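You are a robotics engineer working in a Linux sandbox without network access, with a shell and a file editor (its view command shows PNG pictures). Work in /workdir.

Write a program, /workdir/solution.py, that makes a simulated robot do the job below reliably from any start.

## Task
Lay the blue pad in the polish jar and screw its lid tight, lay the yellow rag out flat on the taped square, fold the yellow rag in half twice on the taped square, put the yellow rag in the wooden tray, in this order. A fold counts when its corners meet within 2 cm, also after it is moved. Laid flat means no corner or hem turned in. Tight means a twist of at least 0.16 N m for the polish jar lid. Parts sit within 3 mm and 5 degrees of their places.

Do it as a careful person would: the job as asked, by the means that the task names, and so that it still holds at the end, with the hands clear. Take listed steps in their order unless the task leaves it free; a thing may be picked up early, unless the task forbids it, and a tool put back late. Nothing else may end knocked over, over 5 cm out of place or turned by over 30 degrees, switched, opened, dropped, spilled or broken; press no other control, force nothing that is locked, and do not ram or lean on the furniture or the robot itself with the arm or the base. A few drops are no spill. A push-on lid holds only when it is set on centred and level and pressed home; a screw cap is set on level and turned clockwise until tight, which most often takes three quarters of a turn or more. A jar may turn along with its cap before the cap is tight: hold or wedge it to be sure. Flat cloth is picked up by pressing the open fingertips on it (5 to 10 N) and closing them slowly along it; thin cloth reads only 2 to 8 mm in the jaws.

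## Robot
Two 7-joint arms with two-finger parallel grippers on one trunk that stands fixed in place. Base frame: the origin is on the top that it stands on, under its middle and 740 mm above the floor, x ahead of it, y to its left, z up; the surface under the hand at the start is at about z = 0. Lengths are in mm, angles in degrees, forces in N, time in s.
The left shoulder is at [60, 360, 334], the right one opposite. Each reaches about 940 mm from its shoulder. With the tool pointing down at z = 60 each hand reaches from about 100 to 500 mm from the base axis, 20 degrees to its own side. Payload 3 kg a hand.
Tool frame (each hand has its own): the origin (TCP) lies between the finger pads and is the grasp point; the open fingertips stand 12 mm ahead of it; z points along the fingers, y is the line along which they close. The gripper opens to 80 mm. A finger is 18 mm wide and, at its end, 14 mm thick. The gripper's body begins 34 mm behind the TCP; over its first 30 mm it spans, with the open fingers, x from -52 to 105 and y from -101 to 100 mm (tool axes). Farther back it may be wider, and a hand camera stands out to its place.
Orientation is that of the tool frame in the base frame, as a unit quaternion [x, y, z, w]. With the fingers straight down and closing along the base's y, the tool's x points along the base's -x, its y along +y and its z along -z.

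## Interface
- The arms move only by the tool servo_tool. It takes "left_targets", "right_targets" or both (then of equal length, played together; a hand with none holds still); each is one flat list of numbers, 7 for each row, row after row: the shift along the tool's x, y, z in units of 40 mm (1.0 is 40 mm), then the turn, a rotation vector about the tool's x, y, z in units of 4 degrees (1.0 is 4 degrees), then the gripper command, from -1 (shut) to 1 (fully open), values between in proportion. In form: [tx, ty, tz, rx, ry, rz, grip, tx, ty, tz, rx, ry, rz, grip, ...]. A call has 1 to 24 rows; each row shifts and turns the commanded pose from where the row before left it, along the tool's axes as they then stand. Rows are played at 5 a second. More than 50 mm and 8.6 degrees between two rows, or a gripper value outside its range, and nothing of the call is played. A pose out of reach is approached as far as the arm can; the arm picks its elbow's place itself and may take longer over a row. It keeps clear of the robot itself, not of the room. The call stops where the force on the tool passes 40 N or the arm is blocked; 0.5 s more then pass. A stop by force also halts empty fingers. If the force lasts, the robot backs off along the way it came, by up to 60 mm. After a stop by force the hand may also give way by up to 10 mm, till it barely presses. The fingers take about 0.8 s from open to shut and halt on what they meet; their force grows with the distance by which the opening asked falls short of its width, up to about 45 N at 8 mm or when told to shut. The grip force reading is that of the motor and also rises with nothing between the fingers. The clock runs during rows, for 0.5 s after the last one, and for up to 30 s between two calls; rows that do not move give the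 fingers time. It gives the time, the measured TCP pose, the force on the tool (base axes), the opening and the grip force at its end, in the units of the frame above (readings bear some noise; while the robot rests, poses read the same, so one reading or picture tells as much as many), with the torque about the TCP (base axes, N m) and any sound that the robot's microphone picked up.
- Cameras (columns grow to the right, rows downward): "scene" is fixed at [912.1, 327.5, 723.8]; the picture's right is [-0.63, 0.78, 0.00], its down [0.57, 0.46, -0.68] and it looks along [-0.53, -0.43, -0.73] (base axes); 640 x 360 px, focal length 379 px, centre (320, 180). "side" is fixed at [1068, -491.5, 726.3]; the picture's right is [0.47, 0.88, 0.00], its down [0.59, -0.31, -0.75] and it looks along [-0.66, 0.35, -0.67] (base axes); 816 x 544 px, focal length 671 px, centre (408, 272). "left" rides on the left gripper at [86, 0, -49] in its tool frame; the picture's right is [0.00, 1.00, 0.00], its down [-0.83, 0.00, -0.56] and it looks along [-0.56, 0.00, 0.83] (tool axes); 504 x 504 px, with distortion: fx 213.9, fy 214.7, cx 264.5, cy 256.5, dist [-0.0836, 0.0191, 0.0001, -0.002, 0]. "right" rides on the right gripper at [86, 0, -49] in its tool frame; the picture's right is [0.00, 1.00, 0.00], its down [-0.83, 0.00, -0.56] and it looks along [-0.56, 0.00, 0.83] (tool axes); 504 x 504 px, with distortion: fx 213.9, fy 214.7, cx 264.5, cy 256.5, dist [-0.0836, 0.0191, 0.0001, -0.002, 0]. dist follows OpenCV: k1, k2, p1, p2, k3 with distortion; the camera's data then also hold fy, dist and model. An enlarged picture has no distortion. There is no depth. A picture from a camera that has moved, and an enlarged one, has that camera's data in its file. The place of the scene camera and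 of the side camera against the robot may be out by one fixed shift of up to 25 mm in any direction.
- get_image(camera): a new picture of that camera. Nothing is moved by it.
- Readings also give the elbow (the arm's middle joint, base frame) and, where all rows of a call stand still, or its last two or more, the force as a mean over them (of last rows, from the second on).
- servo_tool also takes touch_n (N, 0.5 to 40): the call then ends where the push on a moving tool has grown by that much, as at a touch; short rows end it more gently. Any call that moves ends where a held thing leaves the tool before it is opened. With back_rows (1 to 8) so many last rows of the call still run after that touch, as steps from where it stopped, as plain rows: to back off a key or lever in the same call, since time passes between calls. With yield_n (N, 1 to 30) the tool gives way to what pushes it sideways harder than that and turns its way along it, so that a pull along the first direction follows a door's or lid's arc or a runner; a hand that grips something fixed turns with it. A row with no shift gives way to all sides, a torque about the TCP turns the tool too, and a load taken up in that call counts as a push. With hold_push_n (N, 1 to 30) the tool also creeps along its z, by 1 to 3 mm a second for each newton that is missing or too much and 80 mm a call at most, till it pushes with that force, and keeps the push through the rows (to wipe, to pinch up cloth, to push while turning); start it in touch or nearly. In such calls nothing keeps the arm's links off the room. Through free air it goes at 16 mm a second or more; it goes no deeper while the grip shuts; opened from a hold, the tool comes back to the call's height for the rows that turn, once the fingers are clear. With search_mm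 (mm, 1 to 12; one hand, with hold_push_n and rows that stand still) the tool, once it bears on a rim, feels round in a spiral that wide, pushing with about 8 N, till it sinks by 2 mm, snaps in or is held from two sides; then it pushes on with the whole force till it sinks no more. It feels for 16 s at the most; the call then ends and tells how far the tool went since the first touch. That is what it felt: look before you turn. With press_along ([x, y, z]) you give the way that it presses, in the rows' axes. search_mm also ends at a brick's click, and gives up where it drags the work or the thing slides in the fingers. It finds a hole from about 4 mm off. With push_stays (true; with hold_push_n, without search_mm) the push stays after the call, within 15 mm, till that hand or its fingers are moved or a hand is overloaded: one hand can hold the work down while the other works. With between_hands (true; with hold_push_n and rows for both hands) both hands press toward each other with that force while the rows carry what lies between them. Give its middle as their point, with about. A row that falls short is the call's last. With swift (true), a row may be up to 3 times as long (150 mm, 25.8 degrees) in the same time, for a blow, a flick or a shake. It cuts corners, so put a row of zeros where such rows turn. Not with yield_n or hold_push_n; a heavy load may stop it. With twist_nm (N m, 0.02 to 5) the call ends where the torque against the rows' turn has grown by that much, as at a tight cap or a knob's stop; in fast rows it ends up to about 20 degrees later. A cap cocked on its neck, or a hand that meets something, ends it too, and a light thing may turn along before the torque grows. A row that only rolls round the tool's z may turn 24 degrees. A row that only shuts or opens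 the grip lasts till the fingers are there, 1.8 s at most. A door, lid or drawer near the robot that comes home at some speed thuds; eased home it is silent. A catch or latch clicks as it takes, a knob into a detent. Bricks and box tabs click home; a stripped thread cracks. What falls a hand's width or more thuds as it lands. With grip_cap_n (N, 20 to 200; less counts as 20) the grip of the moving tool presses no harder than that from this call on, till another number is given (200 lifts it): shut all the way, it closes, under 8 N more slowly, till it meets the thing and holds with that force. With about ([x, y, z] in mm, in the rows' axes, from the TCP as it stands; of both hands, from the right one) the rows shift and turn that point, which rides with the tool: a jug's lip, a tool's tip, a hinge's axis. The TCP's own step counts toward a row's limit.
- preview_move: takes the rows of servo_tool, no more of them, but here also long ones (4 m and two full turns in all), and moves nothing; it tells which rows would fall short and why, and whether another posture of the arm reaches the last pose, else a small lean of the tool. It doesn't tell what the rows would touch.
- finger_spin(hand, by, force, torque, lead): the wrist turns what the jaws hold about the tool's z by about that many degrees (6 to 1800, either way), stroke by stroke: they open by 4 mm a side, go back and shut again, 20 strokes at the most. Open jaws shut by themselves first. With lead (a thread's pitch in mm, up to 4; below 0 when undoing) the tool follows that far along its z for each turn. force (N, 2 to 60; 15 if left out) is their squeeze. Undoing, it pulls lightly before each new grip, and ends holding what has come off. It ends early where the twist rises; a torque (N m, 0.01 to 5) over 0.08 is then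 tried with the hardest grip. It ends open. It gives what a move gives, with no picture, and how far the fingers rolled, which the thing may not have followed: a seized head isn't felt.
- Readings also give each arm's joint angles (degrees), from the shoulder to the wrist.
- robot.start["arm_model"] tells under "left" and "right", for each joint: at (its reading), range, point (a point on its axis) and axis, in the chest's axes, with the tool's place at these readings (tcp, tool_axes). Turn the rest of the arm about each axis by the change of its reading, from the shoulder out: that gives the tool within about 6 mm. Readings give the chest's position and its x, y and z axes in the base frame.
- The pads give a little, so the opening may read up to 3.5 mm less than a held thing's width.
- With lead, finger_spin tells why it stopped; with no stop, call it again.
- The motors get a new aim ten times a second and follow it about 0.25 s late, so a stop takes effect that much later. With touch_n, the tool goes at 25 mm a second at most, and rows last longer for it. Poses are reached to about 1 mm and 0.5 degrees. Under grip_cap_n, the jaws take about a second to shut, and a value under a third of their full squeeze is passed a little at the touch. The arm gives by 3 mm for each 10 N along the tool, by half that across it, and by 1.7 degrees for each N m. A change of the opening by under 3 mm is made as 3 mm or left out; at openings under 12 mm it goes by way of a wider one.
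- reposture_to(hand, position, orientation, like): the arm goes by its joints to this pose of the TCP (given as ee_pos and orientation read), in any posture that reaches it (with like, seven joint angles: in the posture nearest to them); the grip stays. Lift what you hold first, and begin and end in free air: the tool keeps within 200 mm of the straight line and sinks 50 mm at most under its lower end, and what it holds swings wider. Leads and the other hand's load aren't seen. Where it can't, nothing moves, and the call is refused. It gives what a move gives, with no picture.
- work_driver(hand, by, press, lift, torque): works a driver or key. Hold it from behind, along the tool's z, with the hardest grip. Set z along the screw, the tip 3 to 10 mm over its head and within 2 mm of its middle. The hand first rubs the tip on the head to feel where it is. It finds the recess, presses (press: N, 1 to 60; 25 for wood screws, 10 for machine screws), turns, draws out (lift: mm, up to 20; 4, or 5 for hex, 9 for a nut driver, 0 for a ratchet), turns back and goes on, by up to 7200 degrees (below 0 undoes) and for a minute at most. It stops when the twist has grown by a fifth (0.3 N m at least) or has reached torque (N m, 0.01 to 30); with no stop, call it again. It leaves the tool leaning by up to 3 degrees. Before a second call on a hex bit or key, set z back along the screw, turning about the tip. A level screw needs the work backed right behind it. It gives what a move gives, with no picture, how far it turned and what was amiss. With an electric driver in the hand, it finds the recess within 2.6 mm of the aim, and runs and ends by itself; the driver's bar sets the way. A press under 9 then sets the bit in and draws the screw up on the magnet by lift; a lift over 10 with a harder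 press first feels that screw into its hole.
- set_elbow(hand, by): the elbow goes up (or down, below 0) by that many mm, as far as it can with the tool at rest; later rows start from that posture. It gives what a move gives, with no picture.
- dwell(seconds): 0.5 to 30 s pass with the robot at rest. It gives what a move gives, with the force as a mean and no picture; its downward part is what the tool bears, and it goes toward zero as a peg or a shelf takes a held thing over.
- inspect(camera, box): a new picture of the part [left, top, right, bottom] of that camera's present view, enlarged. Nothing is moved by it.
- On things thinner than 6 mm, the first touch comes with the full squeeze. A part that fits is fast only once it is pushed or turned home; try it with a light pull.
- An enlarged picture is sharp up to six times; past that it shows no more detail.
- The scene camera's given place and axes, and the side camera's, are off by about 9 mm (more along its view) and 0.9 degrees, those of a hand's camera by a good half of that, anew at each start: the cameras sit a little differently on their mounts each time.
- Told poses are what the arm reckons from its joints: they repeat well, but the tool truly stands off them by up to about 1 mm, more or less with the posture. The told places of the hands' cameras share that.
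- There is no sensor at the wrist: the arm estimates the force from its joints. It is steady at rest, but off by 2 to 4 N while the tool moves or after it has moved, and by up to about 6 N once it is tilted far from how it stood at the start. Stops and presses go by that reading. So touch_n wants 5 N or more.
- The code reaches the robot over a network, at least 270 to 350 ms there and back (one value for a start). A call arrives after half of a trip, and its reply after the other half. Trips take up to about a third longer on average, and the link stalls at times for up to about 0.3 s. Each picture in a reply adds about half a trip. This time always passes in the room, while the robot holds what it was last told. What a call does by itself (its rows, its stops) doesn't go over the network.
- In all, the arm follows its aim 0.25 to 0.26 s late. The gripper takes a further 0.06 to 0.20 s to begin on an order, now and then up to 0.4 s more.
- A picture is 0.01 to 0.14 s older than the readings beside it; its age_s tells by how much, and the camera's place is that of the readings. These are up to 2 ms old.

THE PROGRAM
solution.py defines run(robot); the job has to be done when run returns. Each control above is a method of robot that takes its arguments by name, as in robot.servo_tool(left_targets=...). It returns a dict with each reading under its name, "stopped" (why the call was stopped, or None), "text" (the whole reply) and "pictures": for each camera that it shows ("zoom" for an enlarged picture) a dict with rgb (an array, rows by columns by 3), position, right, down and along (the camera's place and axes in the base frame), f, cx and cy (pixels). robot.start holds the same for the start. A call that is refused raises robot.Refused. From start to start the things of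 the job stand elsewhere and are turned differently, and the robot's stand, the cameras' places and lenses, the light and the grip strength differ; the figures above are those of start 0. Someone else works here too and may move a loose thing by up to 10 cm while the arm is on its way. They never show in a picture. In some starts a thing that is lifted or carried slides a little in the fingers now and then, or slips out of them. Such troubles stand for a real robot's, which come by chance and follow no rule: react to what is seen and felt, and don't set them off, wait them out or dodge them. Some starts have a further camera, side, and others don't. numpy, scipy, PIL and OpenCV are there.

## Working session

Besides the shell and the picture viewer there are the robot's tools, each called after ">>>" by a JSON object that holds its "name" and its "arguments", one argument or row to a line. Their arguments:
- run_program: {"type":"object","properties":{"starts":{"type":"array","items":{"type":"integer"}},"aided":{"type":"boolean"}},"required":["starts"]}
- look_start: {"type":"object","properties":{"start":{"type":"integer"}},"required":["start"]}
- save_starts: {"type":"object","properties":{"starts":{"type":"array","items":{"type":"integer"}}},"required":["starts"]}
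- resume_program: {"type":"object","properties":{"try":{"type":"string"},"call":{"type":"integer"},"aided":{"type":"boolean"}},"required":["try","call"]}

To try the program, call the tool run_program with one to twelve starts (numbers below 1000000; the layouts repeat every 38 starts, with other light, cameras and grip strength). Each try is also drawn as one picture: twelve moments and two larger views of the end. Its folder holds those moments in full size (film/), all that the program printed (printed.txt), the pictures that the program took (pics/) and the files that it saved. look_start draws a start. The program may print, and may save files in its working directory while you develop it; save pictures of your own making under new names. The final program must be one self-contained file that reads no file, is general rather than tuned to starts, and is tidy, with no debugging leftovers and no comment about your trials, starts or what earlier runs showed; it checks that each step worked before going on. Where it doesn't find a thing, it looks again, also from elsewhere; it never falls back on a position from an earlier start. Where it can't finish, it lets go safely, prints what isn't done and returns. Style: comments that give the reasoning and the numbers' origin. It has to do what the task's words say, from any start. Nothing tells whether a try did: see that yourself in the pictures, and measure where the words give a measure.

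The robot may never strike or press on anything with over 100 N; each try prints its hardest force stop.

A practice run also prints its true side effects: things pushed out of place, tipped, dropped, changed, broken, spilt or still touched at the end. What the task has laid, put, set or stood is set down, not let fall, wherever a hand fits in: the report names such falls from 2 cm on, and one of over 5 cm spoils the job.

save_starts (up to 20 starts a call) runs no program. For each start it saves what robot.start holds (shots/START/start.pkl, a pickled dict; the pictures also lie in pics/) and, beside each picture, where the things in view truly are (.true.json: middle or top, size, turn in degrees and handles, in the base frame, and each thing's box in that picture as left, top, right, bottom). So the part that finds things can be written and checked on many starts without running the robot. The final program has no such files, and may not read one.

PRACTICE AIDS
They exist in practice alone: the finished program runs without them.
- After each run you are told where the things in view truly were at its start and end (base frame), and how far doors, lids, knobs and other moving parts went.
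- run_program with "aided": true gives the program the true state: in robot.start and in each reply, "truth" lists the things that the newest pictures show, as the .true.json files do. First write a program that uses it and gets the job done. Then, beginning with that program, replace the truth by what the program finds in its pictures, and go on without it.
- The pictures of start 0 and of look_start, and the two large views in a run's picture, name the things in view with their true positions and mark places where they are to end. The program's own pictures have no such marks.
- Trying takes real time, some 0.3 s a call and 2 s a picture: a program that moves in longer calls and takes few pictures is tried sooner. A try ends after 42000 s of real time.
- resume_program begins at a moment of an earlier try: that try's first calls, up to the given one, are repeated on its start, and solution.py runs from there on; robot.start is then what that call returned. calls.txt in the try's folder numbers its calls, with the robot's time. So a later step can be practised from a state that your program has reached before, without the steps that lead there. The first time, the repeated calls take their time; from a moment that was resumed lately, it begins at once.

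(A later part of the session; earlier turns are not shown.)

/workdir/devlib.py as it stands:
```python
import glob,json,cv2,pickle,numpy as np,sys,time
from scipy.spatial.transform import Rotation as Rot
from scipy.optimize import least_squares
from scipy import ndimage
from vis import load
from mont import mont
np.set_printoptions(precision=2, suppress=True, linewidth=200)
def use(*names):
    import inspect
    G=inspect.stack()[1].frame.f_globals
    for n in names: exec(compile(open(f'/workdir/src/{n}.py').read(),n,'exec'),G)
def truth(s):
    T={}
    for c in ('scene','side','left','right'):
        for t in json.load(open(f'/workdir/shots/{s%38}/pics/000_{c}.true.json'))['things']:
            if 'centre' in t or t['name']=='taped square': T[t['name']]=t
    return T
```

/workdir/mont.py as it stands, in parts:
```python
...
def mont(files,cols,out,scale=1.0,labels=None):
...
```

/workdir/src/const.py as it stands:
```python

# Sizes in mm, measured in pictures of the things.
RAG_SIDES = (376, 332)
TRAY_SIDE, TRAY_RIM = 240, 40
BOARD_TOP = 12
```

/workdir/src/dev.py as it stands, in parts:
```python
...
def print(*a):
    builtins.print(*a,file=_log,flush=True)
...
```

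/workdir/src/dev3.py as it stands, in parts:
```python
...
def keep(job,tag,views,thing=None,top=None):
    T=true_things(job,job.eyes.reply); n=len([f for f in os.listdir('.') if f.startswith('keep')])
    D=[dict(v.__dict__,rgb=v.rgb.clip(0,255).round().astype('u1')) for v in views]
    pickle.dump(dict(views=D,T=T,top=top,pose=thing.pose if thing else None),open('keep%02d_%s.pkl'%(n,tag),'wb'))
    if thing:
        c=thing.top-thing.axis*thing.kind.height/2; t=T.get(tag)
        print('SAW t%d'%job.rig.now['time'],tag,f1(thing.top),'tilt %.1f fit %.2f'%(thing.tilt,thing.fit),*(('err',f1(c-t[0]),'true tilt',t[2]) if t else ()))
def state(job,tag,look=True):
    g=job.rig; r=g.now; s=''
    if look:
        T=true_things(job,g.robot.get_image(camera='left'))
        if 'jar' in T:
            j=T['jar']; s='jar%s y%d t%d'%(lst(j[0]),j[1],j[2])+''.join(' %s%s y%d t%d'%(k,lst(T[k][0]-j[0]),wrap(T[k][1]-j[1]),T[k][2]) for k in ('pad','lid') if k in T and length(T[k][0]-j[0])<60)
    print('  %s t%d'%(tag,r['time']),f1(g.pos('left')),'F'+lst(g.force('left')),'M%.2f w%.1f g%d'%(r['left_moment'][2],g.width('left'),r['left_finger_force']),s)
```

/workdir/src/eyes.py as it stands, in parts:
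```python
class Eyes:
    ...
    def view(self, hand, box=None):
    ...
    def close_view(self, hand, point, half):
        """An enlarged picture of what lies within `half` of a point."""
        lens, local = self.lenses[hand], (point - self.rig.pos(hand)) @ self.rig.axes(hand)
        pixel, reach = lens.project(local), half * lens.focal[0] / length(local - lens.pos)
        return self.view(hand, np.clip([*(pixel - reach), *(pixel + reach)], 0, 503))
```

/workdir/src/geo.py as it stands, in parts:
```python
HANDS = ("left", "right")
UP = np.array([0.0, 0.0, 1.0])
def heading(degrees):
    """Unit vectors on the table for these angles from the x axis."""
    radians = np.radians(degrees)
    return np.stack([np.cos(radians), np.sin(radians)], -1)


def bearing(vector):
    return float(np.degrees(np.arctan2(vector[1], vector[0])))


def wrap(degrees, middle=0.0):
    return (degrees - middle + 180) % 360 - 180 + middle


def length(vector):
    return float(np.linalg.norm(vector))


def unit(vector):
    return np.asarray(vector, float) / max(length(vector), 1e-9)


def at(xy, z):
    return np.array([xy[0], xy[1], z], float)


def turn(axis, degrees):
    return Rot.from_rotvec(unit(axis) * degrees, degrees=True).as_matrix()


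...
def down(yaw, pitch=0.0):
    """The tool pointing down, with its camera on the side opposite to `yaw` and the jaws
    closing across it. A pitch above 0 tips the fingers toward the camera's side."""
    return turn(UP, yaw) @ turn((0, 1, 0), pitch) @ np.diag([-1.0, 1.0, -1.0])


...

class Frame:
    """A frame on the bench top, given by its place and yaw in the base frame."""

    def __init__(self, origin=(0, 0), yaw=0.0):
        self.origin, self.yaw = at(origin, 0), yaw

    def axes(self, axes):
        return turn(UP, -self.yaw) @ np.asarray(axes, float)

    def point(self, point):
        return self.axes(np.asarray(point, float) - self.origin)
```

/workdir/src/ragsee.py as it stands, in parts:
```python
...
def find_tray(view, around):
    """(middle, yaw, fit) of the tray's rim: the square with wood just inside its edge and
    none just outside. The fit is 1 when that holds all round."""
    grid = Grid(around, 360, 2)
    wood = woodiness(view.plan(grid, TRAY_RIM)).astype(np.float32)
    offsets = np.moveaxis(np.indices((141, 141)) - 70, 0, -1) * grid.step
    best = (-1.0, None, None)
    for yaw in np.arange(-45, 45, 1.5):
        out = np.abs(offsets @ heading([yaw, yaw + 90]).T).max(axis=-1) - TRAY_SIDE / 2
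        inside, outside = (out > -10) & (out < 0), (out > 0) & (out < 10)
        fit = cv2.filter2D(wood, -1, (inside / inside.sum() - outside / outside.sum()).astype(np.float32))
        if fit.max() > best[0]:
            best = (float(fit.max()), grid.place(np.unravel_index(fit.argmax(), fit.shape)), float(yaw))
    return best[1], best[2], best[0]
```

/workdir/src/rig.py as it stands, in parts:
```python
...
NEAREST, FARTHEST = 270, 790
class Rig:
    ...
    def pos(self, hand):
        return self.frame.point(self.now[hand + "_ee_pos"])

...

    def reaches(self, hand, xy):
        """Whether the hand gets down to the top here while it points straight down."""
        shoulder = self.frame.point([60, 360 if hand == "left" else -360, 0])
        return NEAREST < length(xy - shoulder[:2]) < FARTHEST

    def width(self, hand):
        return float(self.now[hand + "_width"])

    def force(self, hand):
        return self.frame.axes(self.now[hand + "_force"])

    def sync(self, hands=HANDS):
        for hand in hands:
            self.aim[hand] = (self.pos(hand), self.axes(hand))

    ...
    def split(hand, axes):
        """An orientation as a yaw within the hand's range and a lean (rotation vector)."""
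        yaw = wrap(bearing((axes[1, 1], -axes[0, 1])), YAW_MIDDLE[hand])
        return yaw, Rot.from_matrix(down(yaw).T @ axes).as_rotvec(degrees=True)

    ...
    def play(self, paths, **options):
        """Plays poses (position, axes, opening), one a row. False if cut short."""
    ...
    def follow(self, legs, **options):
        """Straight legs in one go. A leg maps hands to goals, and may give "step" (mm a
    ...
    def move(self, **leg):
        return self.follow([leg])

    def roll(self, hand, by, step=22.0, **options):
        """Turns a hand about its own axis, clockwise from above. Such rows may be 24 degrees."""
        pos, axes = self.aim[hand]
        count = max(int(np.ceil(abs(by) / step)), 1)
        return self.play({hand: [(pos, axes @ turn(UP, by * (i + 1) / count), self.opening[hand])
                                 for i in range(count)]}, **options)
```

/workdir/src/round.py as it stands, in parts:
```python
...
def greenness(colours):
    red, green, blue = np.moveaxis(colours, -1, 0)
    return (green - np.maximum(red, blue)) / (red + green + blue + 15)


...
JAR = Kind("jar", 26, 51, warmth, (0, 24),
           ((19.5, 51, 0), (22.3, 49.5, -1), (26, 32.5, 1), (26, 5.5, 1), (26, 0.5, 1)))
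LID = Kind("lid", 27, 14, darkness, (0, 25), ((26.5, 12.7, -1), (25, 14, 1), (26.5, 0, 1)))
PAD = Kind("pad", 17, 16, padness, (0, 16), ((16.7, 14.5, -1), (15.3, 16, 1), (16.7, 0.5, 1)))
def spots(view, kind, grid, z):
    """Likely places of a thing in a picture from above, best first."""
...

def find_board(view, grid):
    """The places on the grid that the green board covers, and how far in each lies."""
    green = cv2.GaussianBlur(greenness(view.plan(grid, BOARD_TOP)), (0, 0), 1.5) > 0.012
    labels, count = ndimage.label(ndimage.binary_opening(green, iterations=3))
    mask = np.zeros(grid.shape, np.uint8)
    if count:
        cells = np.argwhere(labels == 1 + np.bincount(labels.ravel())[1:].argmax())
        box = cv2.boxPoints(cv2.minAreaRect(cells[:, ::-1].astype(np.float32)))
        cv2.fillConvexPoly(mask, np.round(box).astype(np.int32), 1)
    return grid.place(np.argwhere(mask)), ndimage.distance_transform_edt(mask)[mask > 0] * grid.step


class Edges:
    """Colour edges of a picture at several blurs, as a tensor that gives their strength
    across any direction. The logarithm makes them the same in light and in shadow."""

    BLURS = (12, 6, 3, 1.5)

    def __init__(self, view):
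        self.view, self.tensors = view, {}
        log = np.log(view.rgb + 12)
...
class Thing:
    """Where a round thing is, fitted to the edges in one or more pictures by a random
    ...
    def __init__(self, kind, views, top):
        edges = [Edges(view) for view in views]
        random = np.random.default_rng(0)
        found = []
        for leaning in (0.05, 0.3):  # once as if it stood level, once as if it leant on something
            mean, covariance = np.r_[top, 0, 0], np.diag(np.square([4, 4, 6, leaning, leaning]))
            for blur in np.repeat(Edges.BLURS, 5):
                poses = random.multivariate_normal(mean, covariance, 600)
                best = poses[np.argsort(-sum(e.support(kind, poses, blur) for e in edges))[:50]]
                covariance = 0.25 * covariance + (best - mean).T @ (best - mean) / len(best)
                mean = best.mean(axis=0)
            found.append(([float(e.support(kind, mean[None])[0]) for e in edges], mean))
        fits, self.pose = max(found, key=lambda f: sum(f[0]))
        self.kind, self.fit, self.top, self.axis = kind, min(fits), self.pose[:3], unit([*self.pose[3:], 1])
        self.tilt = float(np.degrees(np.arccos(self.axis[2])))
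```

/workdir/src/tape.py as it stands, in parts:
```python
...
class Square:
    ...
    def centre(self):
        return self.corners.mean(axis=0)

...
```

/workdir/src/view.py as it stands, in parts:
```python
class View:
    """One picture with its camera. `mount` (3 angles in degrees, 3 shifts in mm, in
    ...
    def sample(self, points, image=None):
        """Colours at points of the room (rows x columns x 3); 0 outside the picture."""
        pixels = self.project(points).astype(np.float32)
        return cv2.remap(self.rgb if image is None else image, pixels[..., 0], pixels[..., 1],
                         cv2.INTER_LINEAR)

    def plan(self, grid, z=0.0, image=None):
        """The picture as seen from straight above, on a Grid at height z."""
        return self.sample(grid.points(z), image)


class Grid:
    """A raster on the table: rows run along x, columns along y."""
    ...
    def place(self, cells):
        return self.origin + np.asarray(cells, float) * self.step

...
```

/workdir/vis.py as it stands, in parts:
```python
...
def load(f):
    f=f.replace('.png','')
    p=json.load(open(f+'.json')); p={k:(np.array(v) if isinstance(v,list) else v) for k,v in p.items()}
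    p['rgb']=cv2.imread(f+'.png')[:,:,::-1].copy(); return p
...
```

View /tmp/a.png

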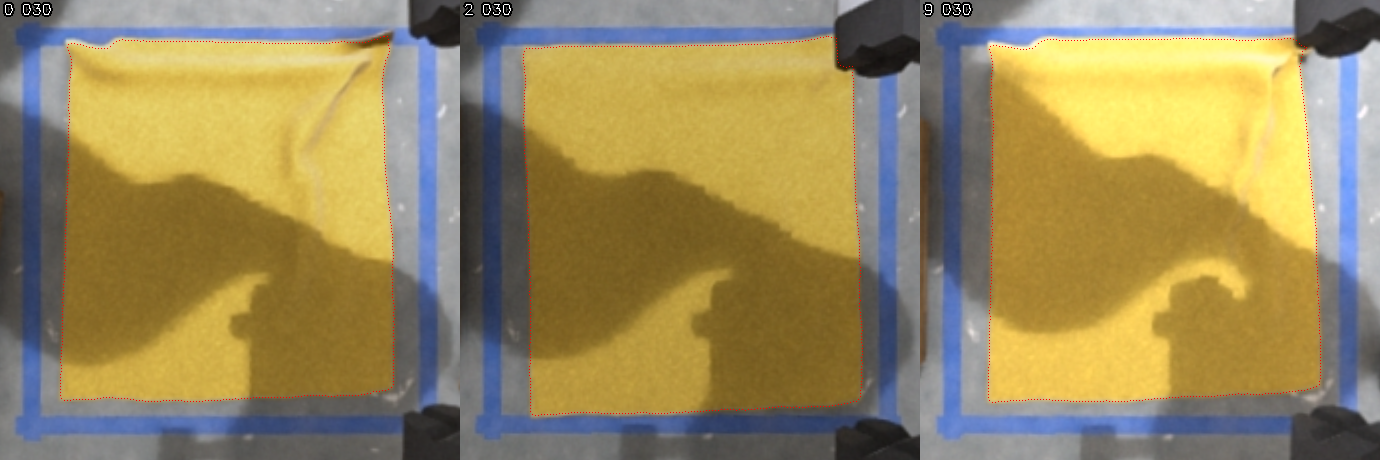

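```bash
cd /workdir && mkdir -p old/src36 && cp src/*.py old/src36/ && python - <<'E'
import re
def sub(f,a,b,n=1):
    s=open(f).read(); assert s.count(a)>=1,(f,a); open(f,'w').write(s.replace(a,b,n))
# geo: Box, Unfinished
s=open('src/geo.py').read()
s=s.replace('''class Frame:''','''class Box:
    """A rectangle on the top: its middle, its half sizes and its yaw."""

    def __init__(self, middle, half, yaw):
        self.middle, self.half, self.yaw = np.asarray(middle, float), np.asarray(half, float), yaw

    def inset(self, points):
        """How far points lie inside it; below 0 they lie outside."""
        local = (np.asarray(points)[..., :2] - self.middle) @ heading([self.yaw, self.yaw + 90]).T
        return (self.half - np.abs(local)).min(axis=-1)


class Frame:''')
open('src/geo.py','w').write(s)
open('src/const.py','w').write('''# Sizes in mm, measured in pictures of the things.
RAG_SIDES = (376, 332)
TRAY_SIDE, TRAY_RIM, TRAY_FLOOR = 240, 40, 6
BOARD_TOP = 12
TIPS = 12  # the fingertips' lead on the TCP


class Unfinished(Exception):
    """A step has failed for good; the text says why."""


''')
sub('src/rig.py','''    def roll(self''','''    def travel(self, **goals):
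        """A move of empty hands through free air. An arm that has wound itself into a posture
        from which it can't go on is first taken back to the one in which it began."""
        if self.move(**goals):
            return True
        for hand in goals:
            self.unwind(hand)
        return self.move(**goals)

    def unwind(self, hand):
        start = self.robot.start
        self.move(**{hand: (at(self.pos(hand), max(self.pos(hand)[2], 250)),)})
        try:
            self.now = self.robot.reposture_to(hand=hand, position=list(start[hand + "_ee_pos"]),
                                               orientation=list(start[hand + "_orientation"]),
                                               like=list(start[hand + "_joint angles"]))
        except self.robot.Refused as why:
            print("    refused", str(why)[:150])  #dev
            pass  # the other arm is in the way; the caller sees whether the next move works
        self.sync([hand])

    def lower(self, hand, z):
        """Goes down to z, or till the hand or its load touches something."""
        return self.follow([{hand: (at(self.aim[hand][0], z),), "step": 2.5}], touch_n=8)

    def release(self, hand, opening):
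        """Takes the push off (the arm gives 0.3 mm a newton) and opens gently."""
        self.sync([hand])
        eased = self.pos(hand) + UP * 0.3 * max(self.force(hand)[2], 0)
        self.follow([{hand: (eased,), "rest": 1}, {hand: (None, None, self.width(hand) + 4)},
                     {hand: (None, None, opening), "rest": 1}])
        self.sync([hand])

    def clear(self):
        """Sets down whatever is still held, and lifts both hands away."""
        for hand in HANDS:
            if self.opening[hand] < 30 and self.width(hand) > 1:
                self.lower(hand, 20)
                self.release(hand, min(self.width(hand) + 20, 80))
        self.move(**{hand: (at(self.pos(hand), max(self.pos(hand)[2], 250)),) for hand in HANDS})

    def roll(self''')
sub('src/round.py',open('src/round.py').read().split('def find_board')[1].split('class Edges')[0],'''(view, grid):
    """The green board as a Box, or None if it doesn't show whole (it is 230 mm long)."""
    green = cv2.GaussianBlur(greenness(view.plan(grid, BOARD_TOP)), (0, 0), 1.5) > 0.012
    labels, count = ndimage.label(ndimage.binary_opening(green, iterations=3))
    if not count:
        return None
    cells = np.argwhere(labels == 1 + np.bincount(labels.ravel())[1:].argmax())
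    middle, size, yaw = cv2.minAreaRect(grid.place(cells).astype(np.float32))
    return Box(middle, np.array(size) / 2, yaw) if 190 < max(size) < 260 else None


def share(view, colour, centre, radii):
    """How much of a level ring between two radii shows this colour."""
    points = Grid(centre, radii[1]).points(centre[2])
    off = np.linalg.norm(points - centre, axis=-1)
    return float(colour(view.sample(points))[(off >= radii[0]) & (off <= radii[1])].mean())


''')
sub('src/round.py','''        self.kind, self.fit, self.top, self.axis = kind, min(fits), self.pose[:3], unit([*self.pose[3:], 1])
''','''        self.kind, self.views, self.fit = kind, views, min(fits)
        self.top, self.axis = self.pose[:3], unit([*self.pose[3:], 1])
''')
sub('src/ragsee.py','''    """(middle, yaw, fit) of the tray's rim: the square with wood just inside its edge and
    none just outside. The fit is 1 when that holds all round."""''','''    """The tray's rim as a Box, or None: the square with wood just inside its edge and none
    just outside. The fit is 1 when that holds all round; blur leaves about 0.8 of it."""''')
sub('src/ragsee.py','best = (-1.0, None, None)','best = (0.55, None)')
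sub('src/ragsee.py','''            best = (float(fit.max()), grid.place(np.unravel_index(fit.argmax(), fit.shape)), float(yaw))
    return best[1], best[2], best[0]''','''            best = (fit.max(), Box(grid.place(np.unravel_index(fit.argmax(), fit.shape)), TRAY_SIDE / 2, yaw))
    return best[1]''')
E
cat > /tmp/v.py <<'E'
import sys; sys.path.insert(0,'/workdir')
from devlib import *
use('head','const','geo','view','tape','round')
def V(d):
    v=View.__new__(View); v.__dict__=dict(d,rgb=d['rgb'].astype('f4')); return v
for d in sorted(glob.glob('/workdir/runs/036_start*')):
    F=sorted(glob.glob(d+'/keep*.pkl')); out=[d.split('start')[1]]
    for f in F:
        K=pickle.load(open(f,'rb')); tag=f.split('_')[-1][:-4]; views=[V(x) for x in K['views']]
        if tag=='over':
            b=find_board(views[0],Grid((20,320),270,1.5)); out.append('B%s'%(2*b.half).round() if b else 'none')
        if tag=='jar':
            top=K['pose'][:3]; out.append('J t%.0f in%.2f out%.2f dk%.2f'%(np.degrees(np.hypot(*K['pose'][3:])),min(share(v,padness,top-2*UP,(0,13)) for v in views),max(share(v,padness,top-2*UP,(22,30)) for v in views),max(share(v,darkness,top+2*UP,(0,22)) for v in views)))
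        if tag=='lid' and f==F[-1]:
            p=K['pose']; out.append('L dz%.1f t%.1f dk%.2f'%(p[2]-top[2],np.degrees(np.hypot(*p[3:])),min(share(v,darkness,p[:3],(0,22)) for v in views)))
    print(*out)
E
python /tmp/v.py
```

```text
0 none J t0 in0.00 out0.02 dk0.00 J t0 in1.00 out0.00 dk0.02 L dz2.3 t1.7 dk0.00
1 B[ 80. 190.] J t0 in0.00 out0.00 dk0.00 J t0 in1.00 out0.00 dk0.03 L dz2.3 t1.3 dk0.00
13 B[ 81. 228.] J t21 in0.00 out0.11 dk0.00 J t0 in0.00 out0.07 dk0.00 J t0 in0.00 out0.00 dk0.00 L dz3.2 t0.7 dk0.00
16 none J t0 in0.00 out0.00 dk0.00 J t0 in1.00 out0.00 dk0.02 L dz2.5 t1.9 dk0.00
2 none J t3 in0.00 out0.00 dk0.00 J t1 in1.00 out0.00 dk0.02 L dz3.1 t1.5 dk0.00
26 none J t0 in0.00 out0.00 dk0.00 J t0 in1.00 out0.00 dk0.03 L dz7.6 t69.2 dk0.00
32 none J t0 in0.00 out0.00 dk0.00 J t0 in1.00 out0.00 dk0.03 L dz2.4 t1.7 dk0.00
4 B[ 80. 191.] J t0 in0.00 out0.00 dk0.00 J t1 in1.00 out0.00 dk0.05 L dz2.3 t2.7 dk0.00
6 none J t0 in0.00 out0.03 dk0.01 J t0 in1.00 out0.00 dk0.06 L dz2.9 t0.5 dk0.00
7 none J t0 in0.00 out0.00 dk0.00 J t0 in1.00 out0.00 dk0.04 L dz2.7 t1.8 dk0.00
8 none J t0 in0.00 out0.00 dk0.00 none J t0 in1.00 out0.00 dk0.01 L dz2.2 t1.6 dk0.00
9 none J t0 in0.00 out0.01 dk0.00 J t0 in1.00 out0.00 dk0.06 L dz2.5 t2.7 dk0.00
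```

```bash
cd /workdir && python - <<'E'
def sub(f,a,b,n=1):
    s=open(f).read(); assert s.count(a)>=1,(f,a); open(f,'w').write(s.replace(a,b,n))
sub('src/round.py','''    labels, count = ndimage.label(ndimage.binary_opening(green, iterations=3))
    if not count:
        return None
    cells = np.argwhere(labels == 1 + np.bincount(labels.ravel())[1:].argmax())
''','''    green = ndimage.binary_opening(green, iterations=2)
    if not green.any():
        return None
    # The things on it cut it into pieces up to a jar's width apart.
    labels = ndimage.label(ndimage.distance_transform_edt(~green) * grid.step < JAR.radius)[0] * green
    cells = np.argwhere(labels == 1 + np.bincount(labels.ravel())[1:].argmax())
''')
sub('src/round.py','Grid(centre, radii[1]).points','Grid(centre, 55).points')
E
cat > /tmp/v2.py <<'E'
exec(open('/tmp/v.py').read().split('for d in')[0])
ims=[]
for d in sorted(glob.glob('/workdir/runs/036_start*')):
    K=pickle.load(open(sorted(glob.glob(d+'/keep*over.pkl'))[0],'rb')); v=V(K['views'][0]); G=Grid((20,320),270,1.5)
    b=find_board(v,G); im=v.plan(G,12).clip(0,255).astype('u1')[:,:,::-1].copy()
    if b: im[np.abs(b.inset(G.points()))<.8]=(0,0,255); print(d[-2:],(2*b.half).round(),b.inset(K['T']['jar'][0]).round() if 'jar' in K['T'] else '',end='; ')
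    ims.append(im[60:300,90:270])
mont(ims,6,'/tmp/a.png',1.0)
E
python /tmp/v2.py; python /tmp/v.py | sed 's/.* L/L/' | tr '\n' ';'
```

```text
t0 [ 81. 226.] 31.0; t1 [ 80. 226.] 31.0; 13 [ 81. 228.] -16.0; t2 [ 79. 190.] -4.0; 32 [ 79. 224.] 30.0; t4 [ 80. 195.] -1.0; t9 [ 79. 226.] 30.0; L dz2.3 t1.7 dk0.03;L dz2.3 t1.3 dk0.04;L dz3.2 t0.7 dk0.03;L dz2.5 t1.9 dk0.12;L dz3.1 t1.5 dk0.05;L dz7.6 t69.2 dk0.00;L dz2.4 t1.7 dk0.07;L dz2.3 t2.7 dk0.05;L dz2.9 t0.5 dk0.04;L dz2.7 t1.8 dk0.06;L dz2.2 t1.6 dk0.16;L dz2.5 t2.7 dk0.13;
```

View /tmp/a.png

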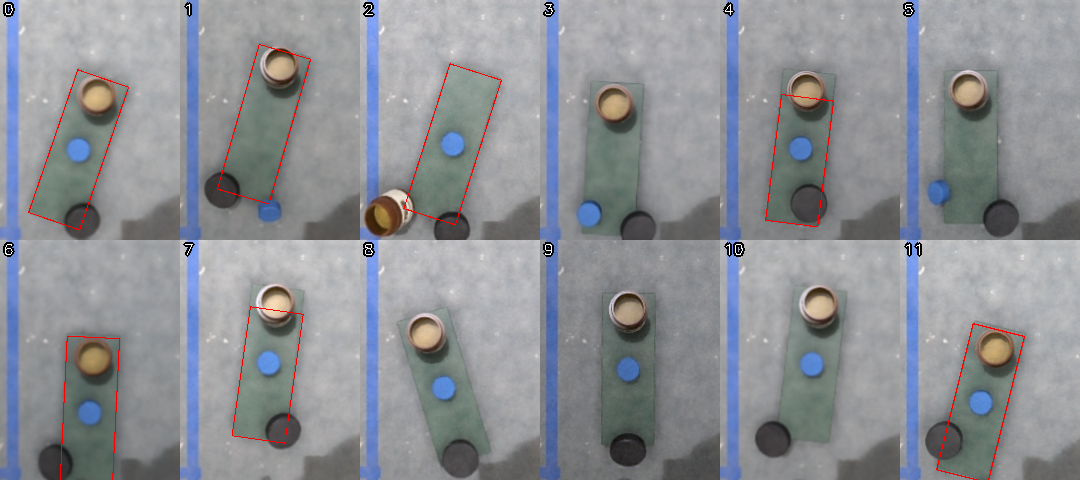

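```bash
cd /workdir && python - <<'E'
def sub(f,a,b,n=1):
    s=open(f).read(); assert s.count(a)>=1,(f,a); open(f,'w').write(s.replace(a,b,n))
s=open('src/round.py').read()
a=s.index('def find_board'); b=s.index('def share')
s=s[:a]+'''def find_board(view, grid):
    """What shows of the green board (230 by 80 mm) as a Box, or None."""
    green = cv2.GaussianBlur(greenness(view.plan(grid, BOARD_TOP)), (0, 0), 1.5) > 0.012
    labels, count = ndimage.label(ndimage.binary_opening(green, iterations=3))
    if not count:
        return None
    cells = np.argwhere(labels == 1 + np.bincount(labels.ravel())[1:].argmax())
    middle, size, yaw = cv2.minAreaRect(grid.place(cells).astype(np.float32))
    return Box(middle, np.array(size) / 2, yaw) if 120 < max(size) < 260 else None


'''+s[b:]
s=s.replace('Grid(centre, 55).points','Grid(centre, radii[1]).points')
open('src/round.py','w').write(s)
E
cat > src/polish.py <<'E'
class Polish:
    """The pad, the jar and its lid: the left hand's work, in the frame of the taped square."""

    # Camera places and yaws for a look from above; the first shows the bench's left part.
    LOOKOUTS = (((20, 320), 0), ((-70, 380), -50), ((20, 140), 20), ((60, 330), -150))
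    # How far under a thing's top the fingertips go, the opening asked for, and the least opening
    # that shows a hold. The pad is soft: 10 mm of squeeze holds it with about 6 N.
    GRIPS = {JAR: (27, 0, 47), LID: (11, 0, 47), PAD: (8, 24, 24.6)}
    FOUND = 0.26  # a thing's edges support its fit by 0.3 to 0.75, the bare bench by 0.2 at most
    START_YAW = 55  # a clockwise stroke begins at this end of the wrist's range

    def __init__(self, rig, eyes):
        self.rig, self.eyes = rig, eyes
        self.places = {JAR: [], PAD: [], LID: []}
        self.board = Box(self.LOOKOUTS[0][0], 0, 0)

    def do(self):
        """Looks at the jar and does what it needs next, so that whatever failed is done again."""
        for _ in range(10):
            jar = self.find(JAR)
            # A jar on the board's edge would tip under the lid, one by the tape be hit later.
            if jar.tilt > 6 or jar.top[1] < 255:
                if self.take(jar):
                    self.set_down(JAR)
            elif not self.has_pad(jar):
                self.lay_pad(jar)
            elif self.close(jar):
                return
        raise Unfinished("the pad or the lid would not stay in place")

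    def overlook(self, xy, yaw):
        axes, grid = down(yaw, 18), Grid(xy, 270, 1.5)
        self.rig.travel(left=(at(xy, 350) - axes @ self.eyes.lenses["left"].pos, axes))
        view = self.eyes.view("left")
        keep(self, "over", [view])  #dev
        for kind in self.places:
            # Half of the board's height serves for a thing on it as for one beside it.
            self.places[kind] = [place for place in spots(view, kind, grid, BOARD_TOP / 2 + kind.height)
                                 if self.rig.reaches("left", place[:2], leaning=True)]
        self.board = find_board(view, grid) or self.board

    def examine(self, kind, top):
        """Fits a thing to pictures from all round it, in which the camera's errors cancel."""
        rig = self.rig
        yaws = sorted(self.START_YAW - 90 * np.arange(4), reverse=rig.yaw("left") > -80)
        rig.travel(left=(at(top, max(top[2] + 72, 105)), down(rig.yaw("left"))))
        views = []
        for yaw in yaws:
            rig.roll("left", rig.yaw("left") - yaw)
            views.append(self.eyes.close_view("left", top - UP * kind.height / 2, 55))
        thing = Thing(kind, views, top)
        keep(self, kind.name, views, thing, top)  #dev
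        return thing if thing.fit > self.FOUND and thing.tilt < 40 else None

    def find(self, kind):
        """Tries where the thing was last seen, then looks over the bench from several places."""
        for lookout in (None, *self.LOOKOUTS):
            if lookout:
                self.overlook(*lookout)
            for place in self.places[kind][:2 if lookout else 1]:
                thing = self.examine(kind, place)
                if thing:
                    self.places[kind] = [thing.top]
                    return thing
        raise Unfinished("the %s can't be found" % kind.name)

    def still_there(self, thing):
        """A last look, since someone may have moved it; a shift of 3 mm halves the support."""
        view = self.eyes.close_view("left", thing.top - UP * thing.kind.height / 2, 55)
        support = Edges(view).support(thing.kind, thing.pose[None])[0]
        print("   last look %s %.2f of %.2f" % (thing.kind.name, support, thing.fit))  #dev
        return support > 0.7 * thing.fit

    @staticmethod
    def has_pad(jar):
        """Blue fills the mouth from every side, and none shows over the rim."""
        mouth = jar.top - 2 * UP
        return all(share(view, padness, mouth, (0, 12)) > 0.7 and share(view, padness, mouth, (22, 28)) < 0.1
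                   for view in jar.views)

    def holds(self, kind):
        return self.GRIPS[kind][2] < self.rig.width("left") < 2 * kind.radius + 4

    def grip_axes(self, thing, tcp, opening):
        """Axes for a grip along the thing's axis, at the yaw that best keeps the fingers and the
        gripper's body off what lies around."""
        lean = turn(np.cross(UP, thing.axis), thing.tilt)
        ground = Grid(tcp, 130, 4).points().reshape(-1, 3)
        ground[self.board.inset(ground) > -2, 2] = BOARD_TOP
        around = np.concatenate([ground] + [Grid(places[0], kind.radius, 3).points(places[0][2]).reshape(-1, 3)
                                            for kind, places in self.places.items()
                                            if places and kind is not thing.kind])

        def cost(yaw):
            x, y, z = ((around - tcp) @ lean @ down(yaw)).T
            fingers = (np.abs(x) < 13) & (np.abs(np.abs(y) - opening / 2 - 8) < 13) & (z < TIPS + 1)
            body = (x > -55) & (x < 108) & (np.abs(y) < 103) & (z < -31)
            # On a leaning thing the camera goes to the high side and the jaws lie level.
            askew = thing.tilt * abs(wrap(yaw - bearing(thing.axis)))
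            return 50 * fingers.sum() + 10 * body.sum() + askew / 10 + abs(yaw - self.rig.yaw("left")) / 5

        return lean @ down(min(np.arange(-250, 51, 5), key=cost))

    def take(self, thing):
        """Picks a thing up and holds it level. False, with empty jaws, if that fails."""
        rig = self.rig
        depth, squeeze, _ = self.GRIPS[thing.kind]
        opening = 2 * thing.kind.radius + 18
        tcp = thing.top + thing.axis * (TIPS - depth)
        axes, above = self.grip_axes(thing, tcp, opening), tcp + 50 * thing.axis
        if not (rig.follow([dict(left=(at(above, rig.aim["left"][0][2]), axes, opening)), dict(left=(above,))])
                and self.still_there(thing)):
            return False
        if (rig.move(left=(tcp + (depth + 8) * thing.axis,), step=20)
                and rig.follow([dict(left=(tcp,), step=5)], touch_n=10)):
            rig.move(left=(None, None, squeeze))
        state(self, "gripped")  #dev
        rig.follow([dict(left=(tcp + 15 * thing.axis,), step=8), dict(left=(at(tcp, 105), down(rig.yaw("left"))))])
        state(self, "lifted", False)  #dev
        return self.holds(thing.kind)

    def set_down(self, kind):
        """Stands what the hand holds on the nearest free part of the board."""
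        rig = self.rig
        places = Grid(self.board.middle, 120, 4).points().reshape(-1, 3)
        room = np.minimum(self.board.inset(places) - 30, places[:, 1] - 280)
        for other, seen_at in self.places.items():
            if seen_at and other is not kind:
                room = np.minimum(room, np.linalg.norm((places - seen_at[0])[:, :2], axis=1) - 70)
        way = np.linalg.norm((places - rig.pos("left"))[:, :2], axis=1)
        place = places[np.argmin(way - 20 * np.minimum(room, 0))]
        grip = kind.height - self.GRIPS[kind][0] + TIPS
        rig.follow([dict(left=(at(place, rig.aim["left"][0][2]),)),
                    dict(left=(at(place, BOARD_TOP + grip + 8),), step=20)])
        rig.lower("left", grip - 4)
        rig.release("left", 2 * kind.radius + 18)
        rig.move(left=(at(place, 120),), step=25)
        self.places[kind] = [at(place, BOARD_TOP + kind.height)]

    def carry(self, kind, jar):
        """Brings a thing over the jar. Returns the jar as it stands then, or None."""
        rig = self.rig
        if not self.take(self.find(kind)):
            return None
        above = jar.top + 72 * UP
        rig.follow([dict(left=(at(rig.pos("left"), above[2]),)), dict(left=(above,))])
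        rig.roll("left", rig.yaw("left") - self.START_YAW)
        if not self.still_there(jar):
            jar = self.find(JAR)
            rig.move(left=(jar.top + 72 * UP,))
            rig.roll("left", rig.yaw("left") - self.START_YAW)
        if not self.holds(kind):
            return None
        return jar if jar.tilt <= 6 else self.set_down(kind)

    def lay_pad(self, jar):
        """The fingers don't fit into the mouth, so they stop 2 mm over the rim, with the pad's
        lower part in it and a few mm left to sink."""
        rig = self.rig
        jar = self.carry(PAD, jar)
        if jar:
            rig.move(left=(jar.top + 26 * UP,), step=25)
            rig.follow([dict(left=(jar.top + (TIPS + 2) * UP,), step=4)], touch_n=10)
            rig.follow([dict(left=(None, None, 42), rest=2), dict(left=(jar.top + 72 * UP,), step=20)])
            state(self, "laid")  #dev
            self.places[PAD] = [jar.top]

    def close(self, jar):
        """Sets the lid on and screws it down. Its top stands 13 mm over the jar's where it rests
        on the rim, 8 mm on the start of the thread and 2.5 mm when it is home."""
        rig = self.rig
        jar = self.carry(LID, jar)
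        if not jar:
            return False
        rig.follow([dict(left=(jar.top + 24 * UP,), step=25), dict(left=(jar.top + 17 * UP,), step=4),
                    dict(left=(jar.top + 10.5 * UP,), step=1.5, rest=3)])
        state(self, "set on %.1f" % (rig.pos("left")[2] - jar.top[2]))  #dev
        if rig.pos("left")[2] > jar.top[2] + 12:
            rig.play({"left": [(*rig.aim["left"], 0)] * 3}, hold_push_n=10, search_mm=4)
            rig.sync(["left"])
            state(self, "searched")  #dev
        place = rig.pos("left")
        for attempt in range(3):
            place = self.screw(place, jar.top[2], regrip=attempt > 0)
            self.places[JAR], self.places[LID] = [at(place, jar.top[2])], [at(place, jar.top[2] + 5)]
            lid = self.examine(LID, self.places[LID][0])
            if not lid or any(share(view, padness, lid.top, (0, 20)) > 0.1 for view in lid.views):
                return False
            height, place = lid.top[2] - jar.top[2], lid.top
            print("  LID height %.1f tilt %.1f" % (height, lid.tilt))  #dev
            if height < 4.2 and lid.tilt < 5:
                return True
            if height > 10 or lid.tilt > 7:
                break
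        if self.take(lid):
            self.set_down(LID)
        return False

    def screw(self, place, jar_top, regrip):
        """The thread takes 450 degrees. No second hand fits beside this one to hold the jar, so the
        jar is wedged between lid and board: under 30 N it turns along only at about 0.28 N m."""
        rig = self.rig
        for degrees, push in ((305, 20), (305, 20), (130, 30)):
            if regrip:
                rig.roll("left", rig.yaw("left") - self.START_YAW)
                rig.follow([dict(left=(at(place, max(place[2], jar_top + 4.5)), down(self.START_YAW), 66),
                                 step=15, rest=1), dict(left=(None, None, 0))])
            if not self.holds(LID):
                break
            rig.roll("left", degrees, 13, hold_push_n=push, twist_nm=0.45)
            state(self, "stroke")  #dev
            rig.release("left", 66)
            place, regrip = rig.pos("left"), True
        rig.release("left", 66)
        rig.move(left=(at(place, jar_top + 75),), step=20)
        return place


E
python - <<'E'
def sub(f,a,b,n=1):
    s=open(f).read(); assert s.count(a)>=1,(f,a); open(f,'w').write(s.replace(a,b,n))
sub('/workdir/src/rig.py','''    def reaches(self, hand, xy):
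        """Whether the hand gets down to the top here while it points straight down."""
        shoulder = self.frame.point([60, 360 if hand == "left" else -360, 0])
        return NEAREST < length(xy - shoulder[:2]) < FARTHEST''','''    def reaches(self, hand, xy):
        """Whether the hand gets down to the top here while it points straight down."""
        shoulder = self.frame.point([60, 360 if hand == "left" else -360, 0])
        return NEAREST < length(xy - shoulder[:2]) < FARTHEST''')
sub('/workdir/src/polish.py',', leaning=True','')
sub('/workdir/src/rig.py','''        pos, axes = self.aim[hand]
        count = max(int(np.ceil(abs(by) / step)), 1)
        return self.play({hand: [(pos, axes @ turn(UP, by * (i + 1) / count), self.opening[hand])
                                 for i in range(count)]}, **options)''','''        pos, axes = self.aim[hand]
        count = int(np.ceil(abs(by) / step - 0.01))
        return self.play({hand: [(pos, axes @ turn(UP, by * (i + 1) / count), self.opening[hand])
                                 for i in range(count)]}, **options)''')
E
```

```text
(no output)
```

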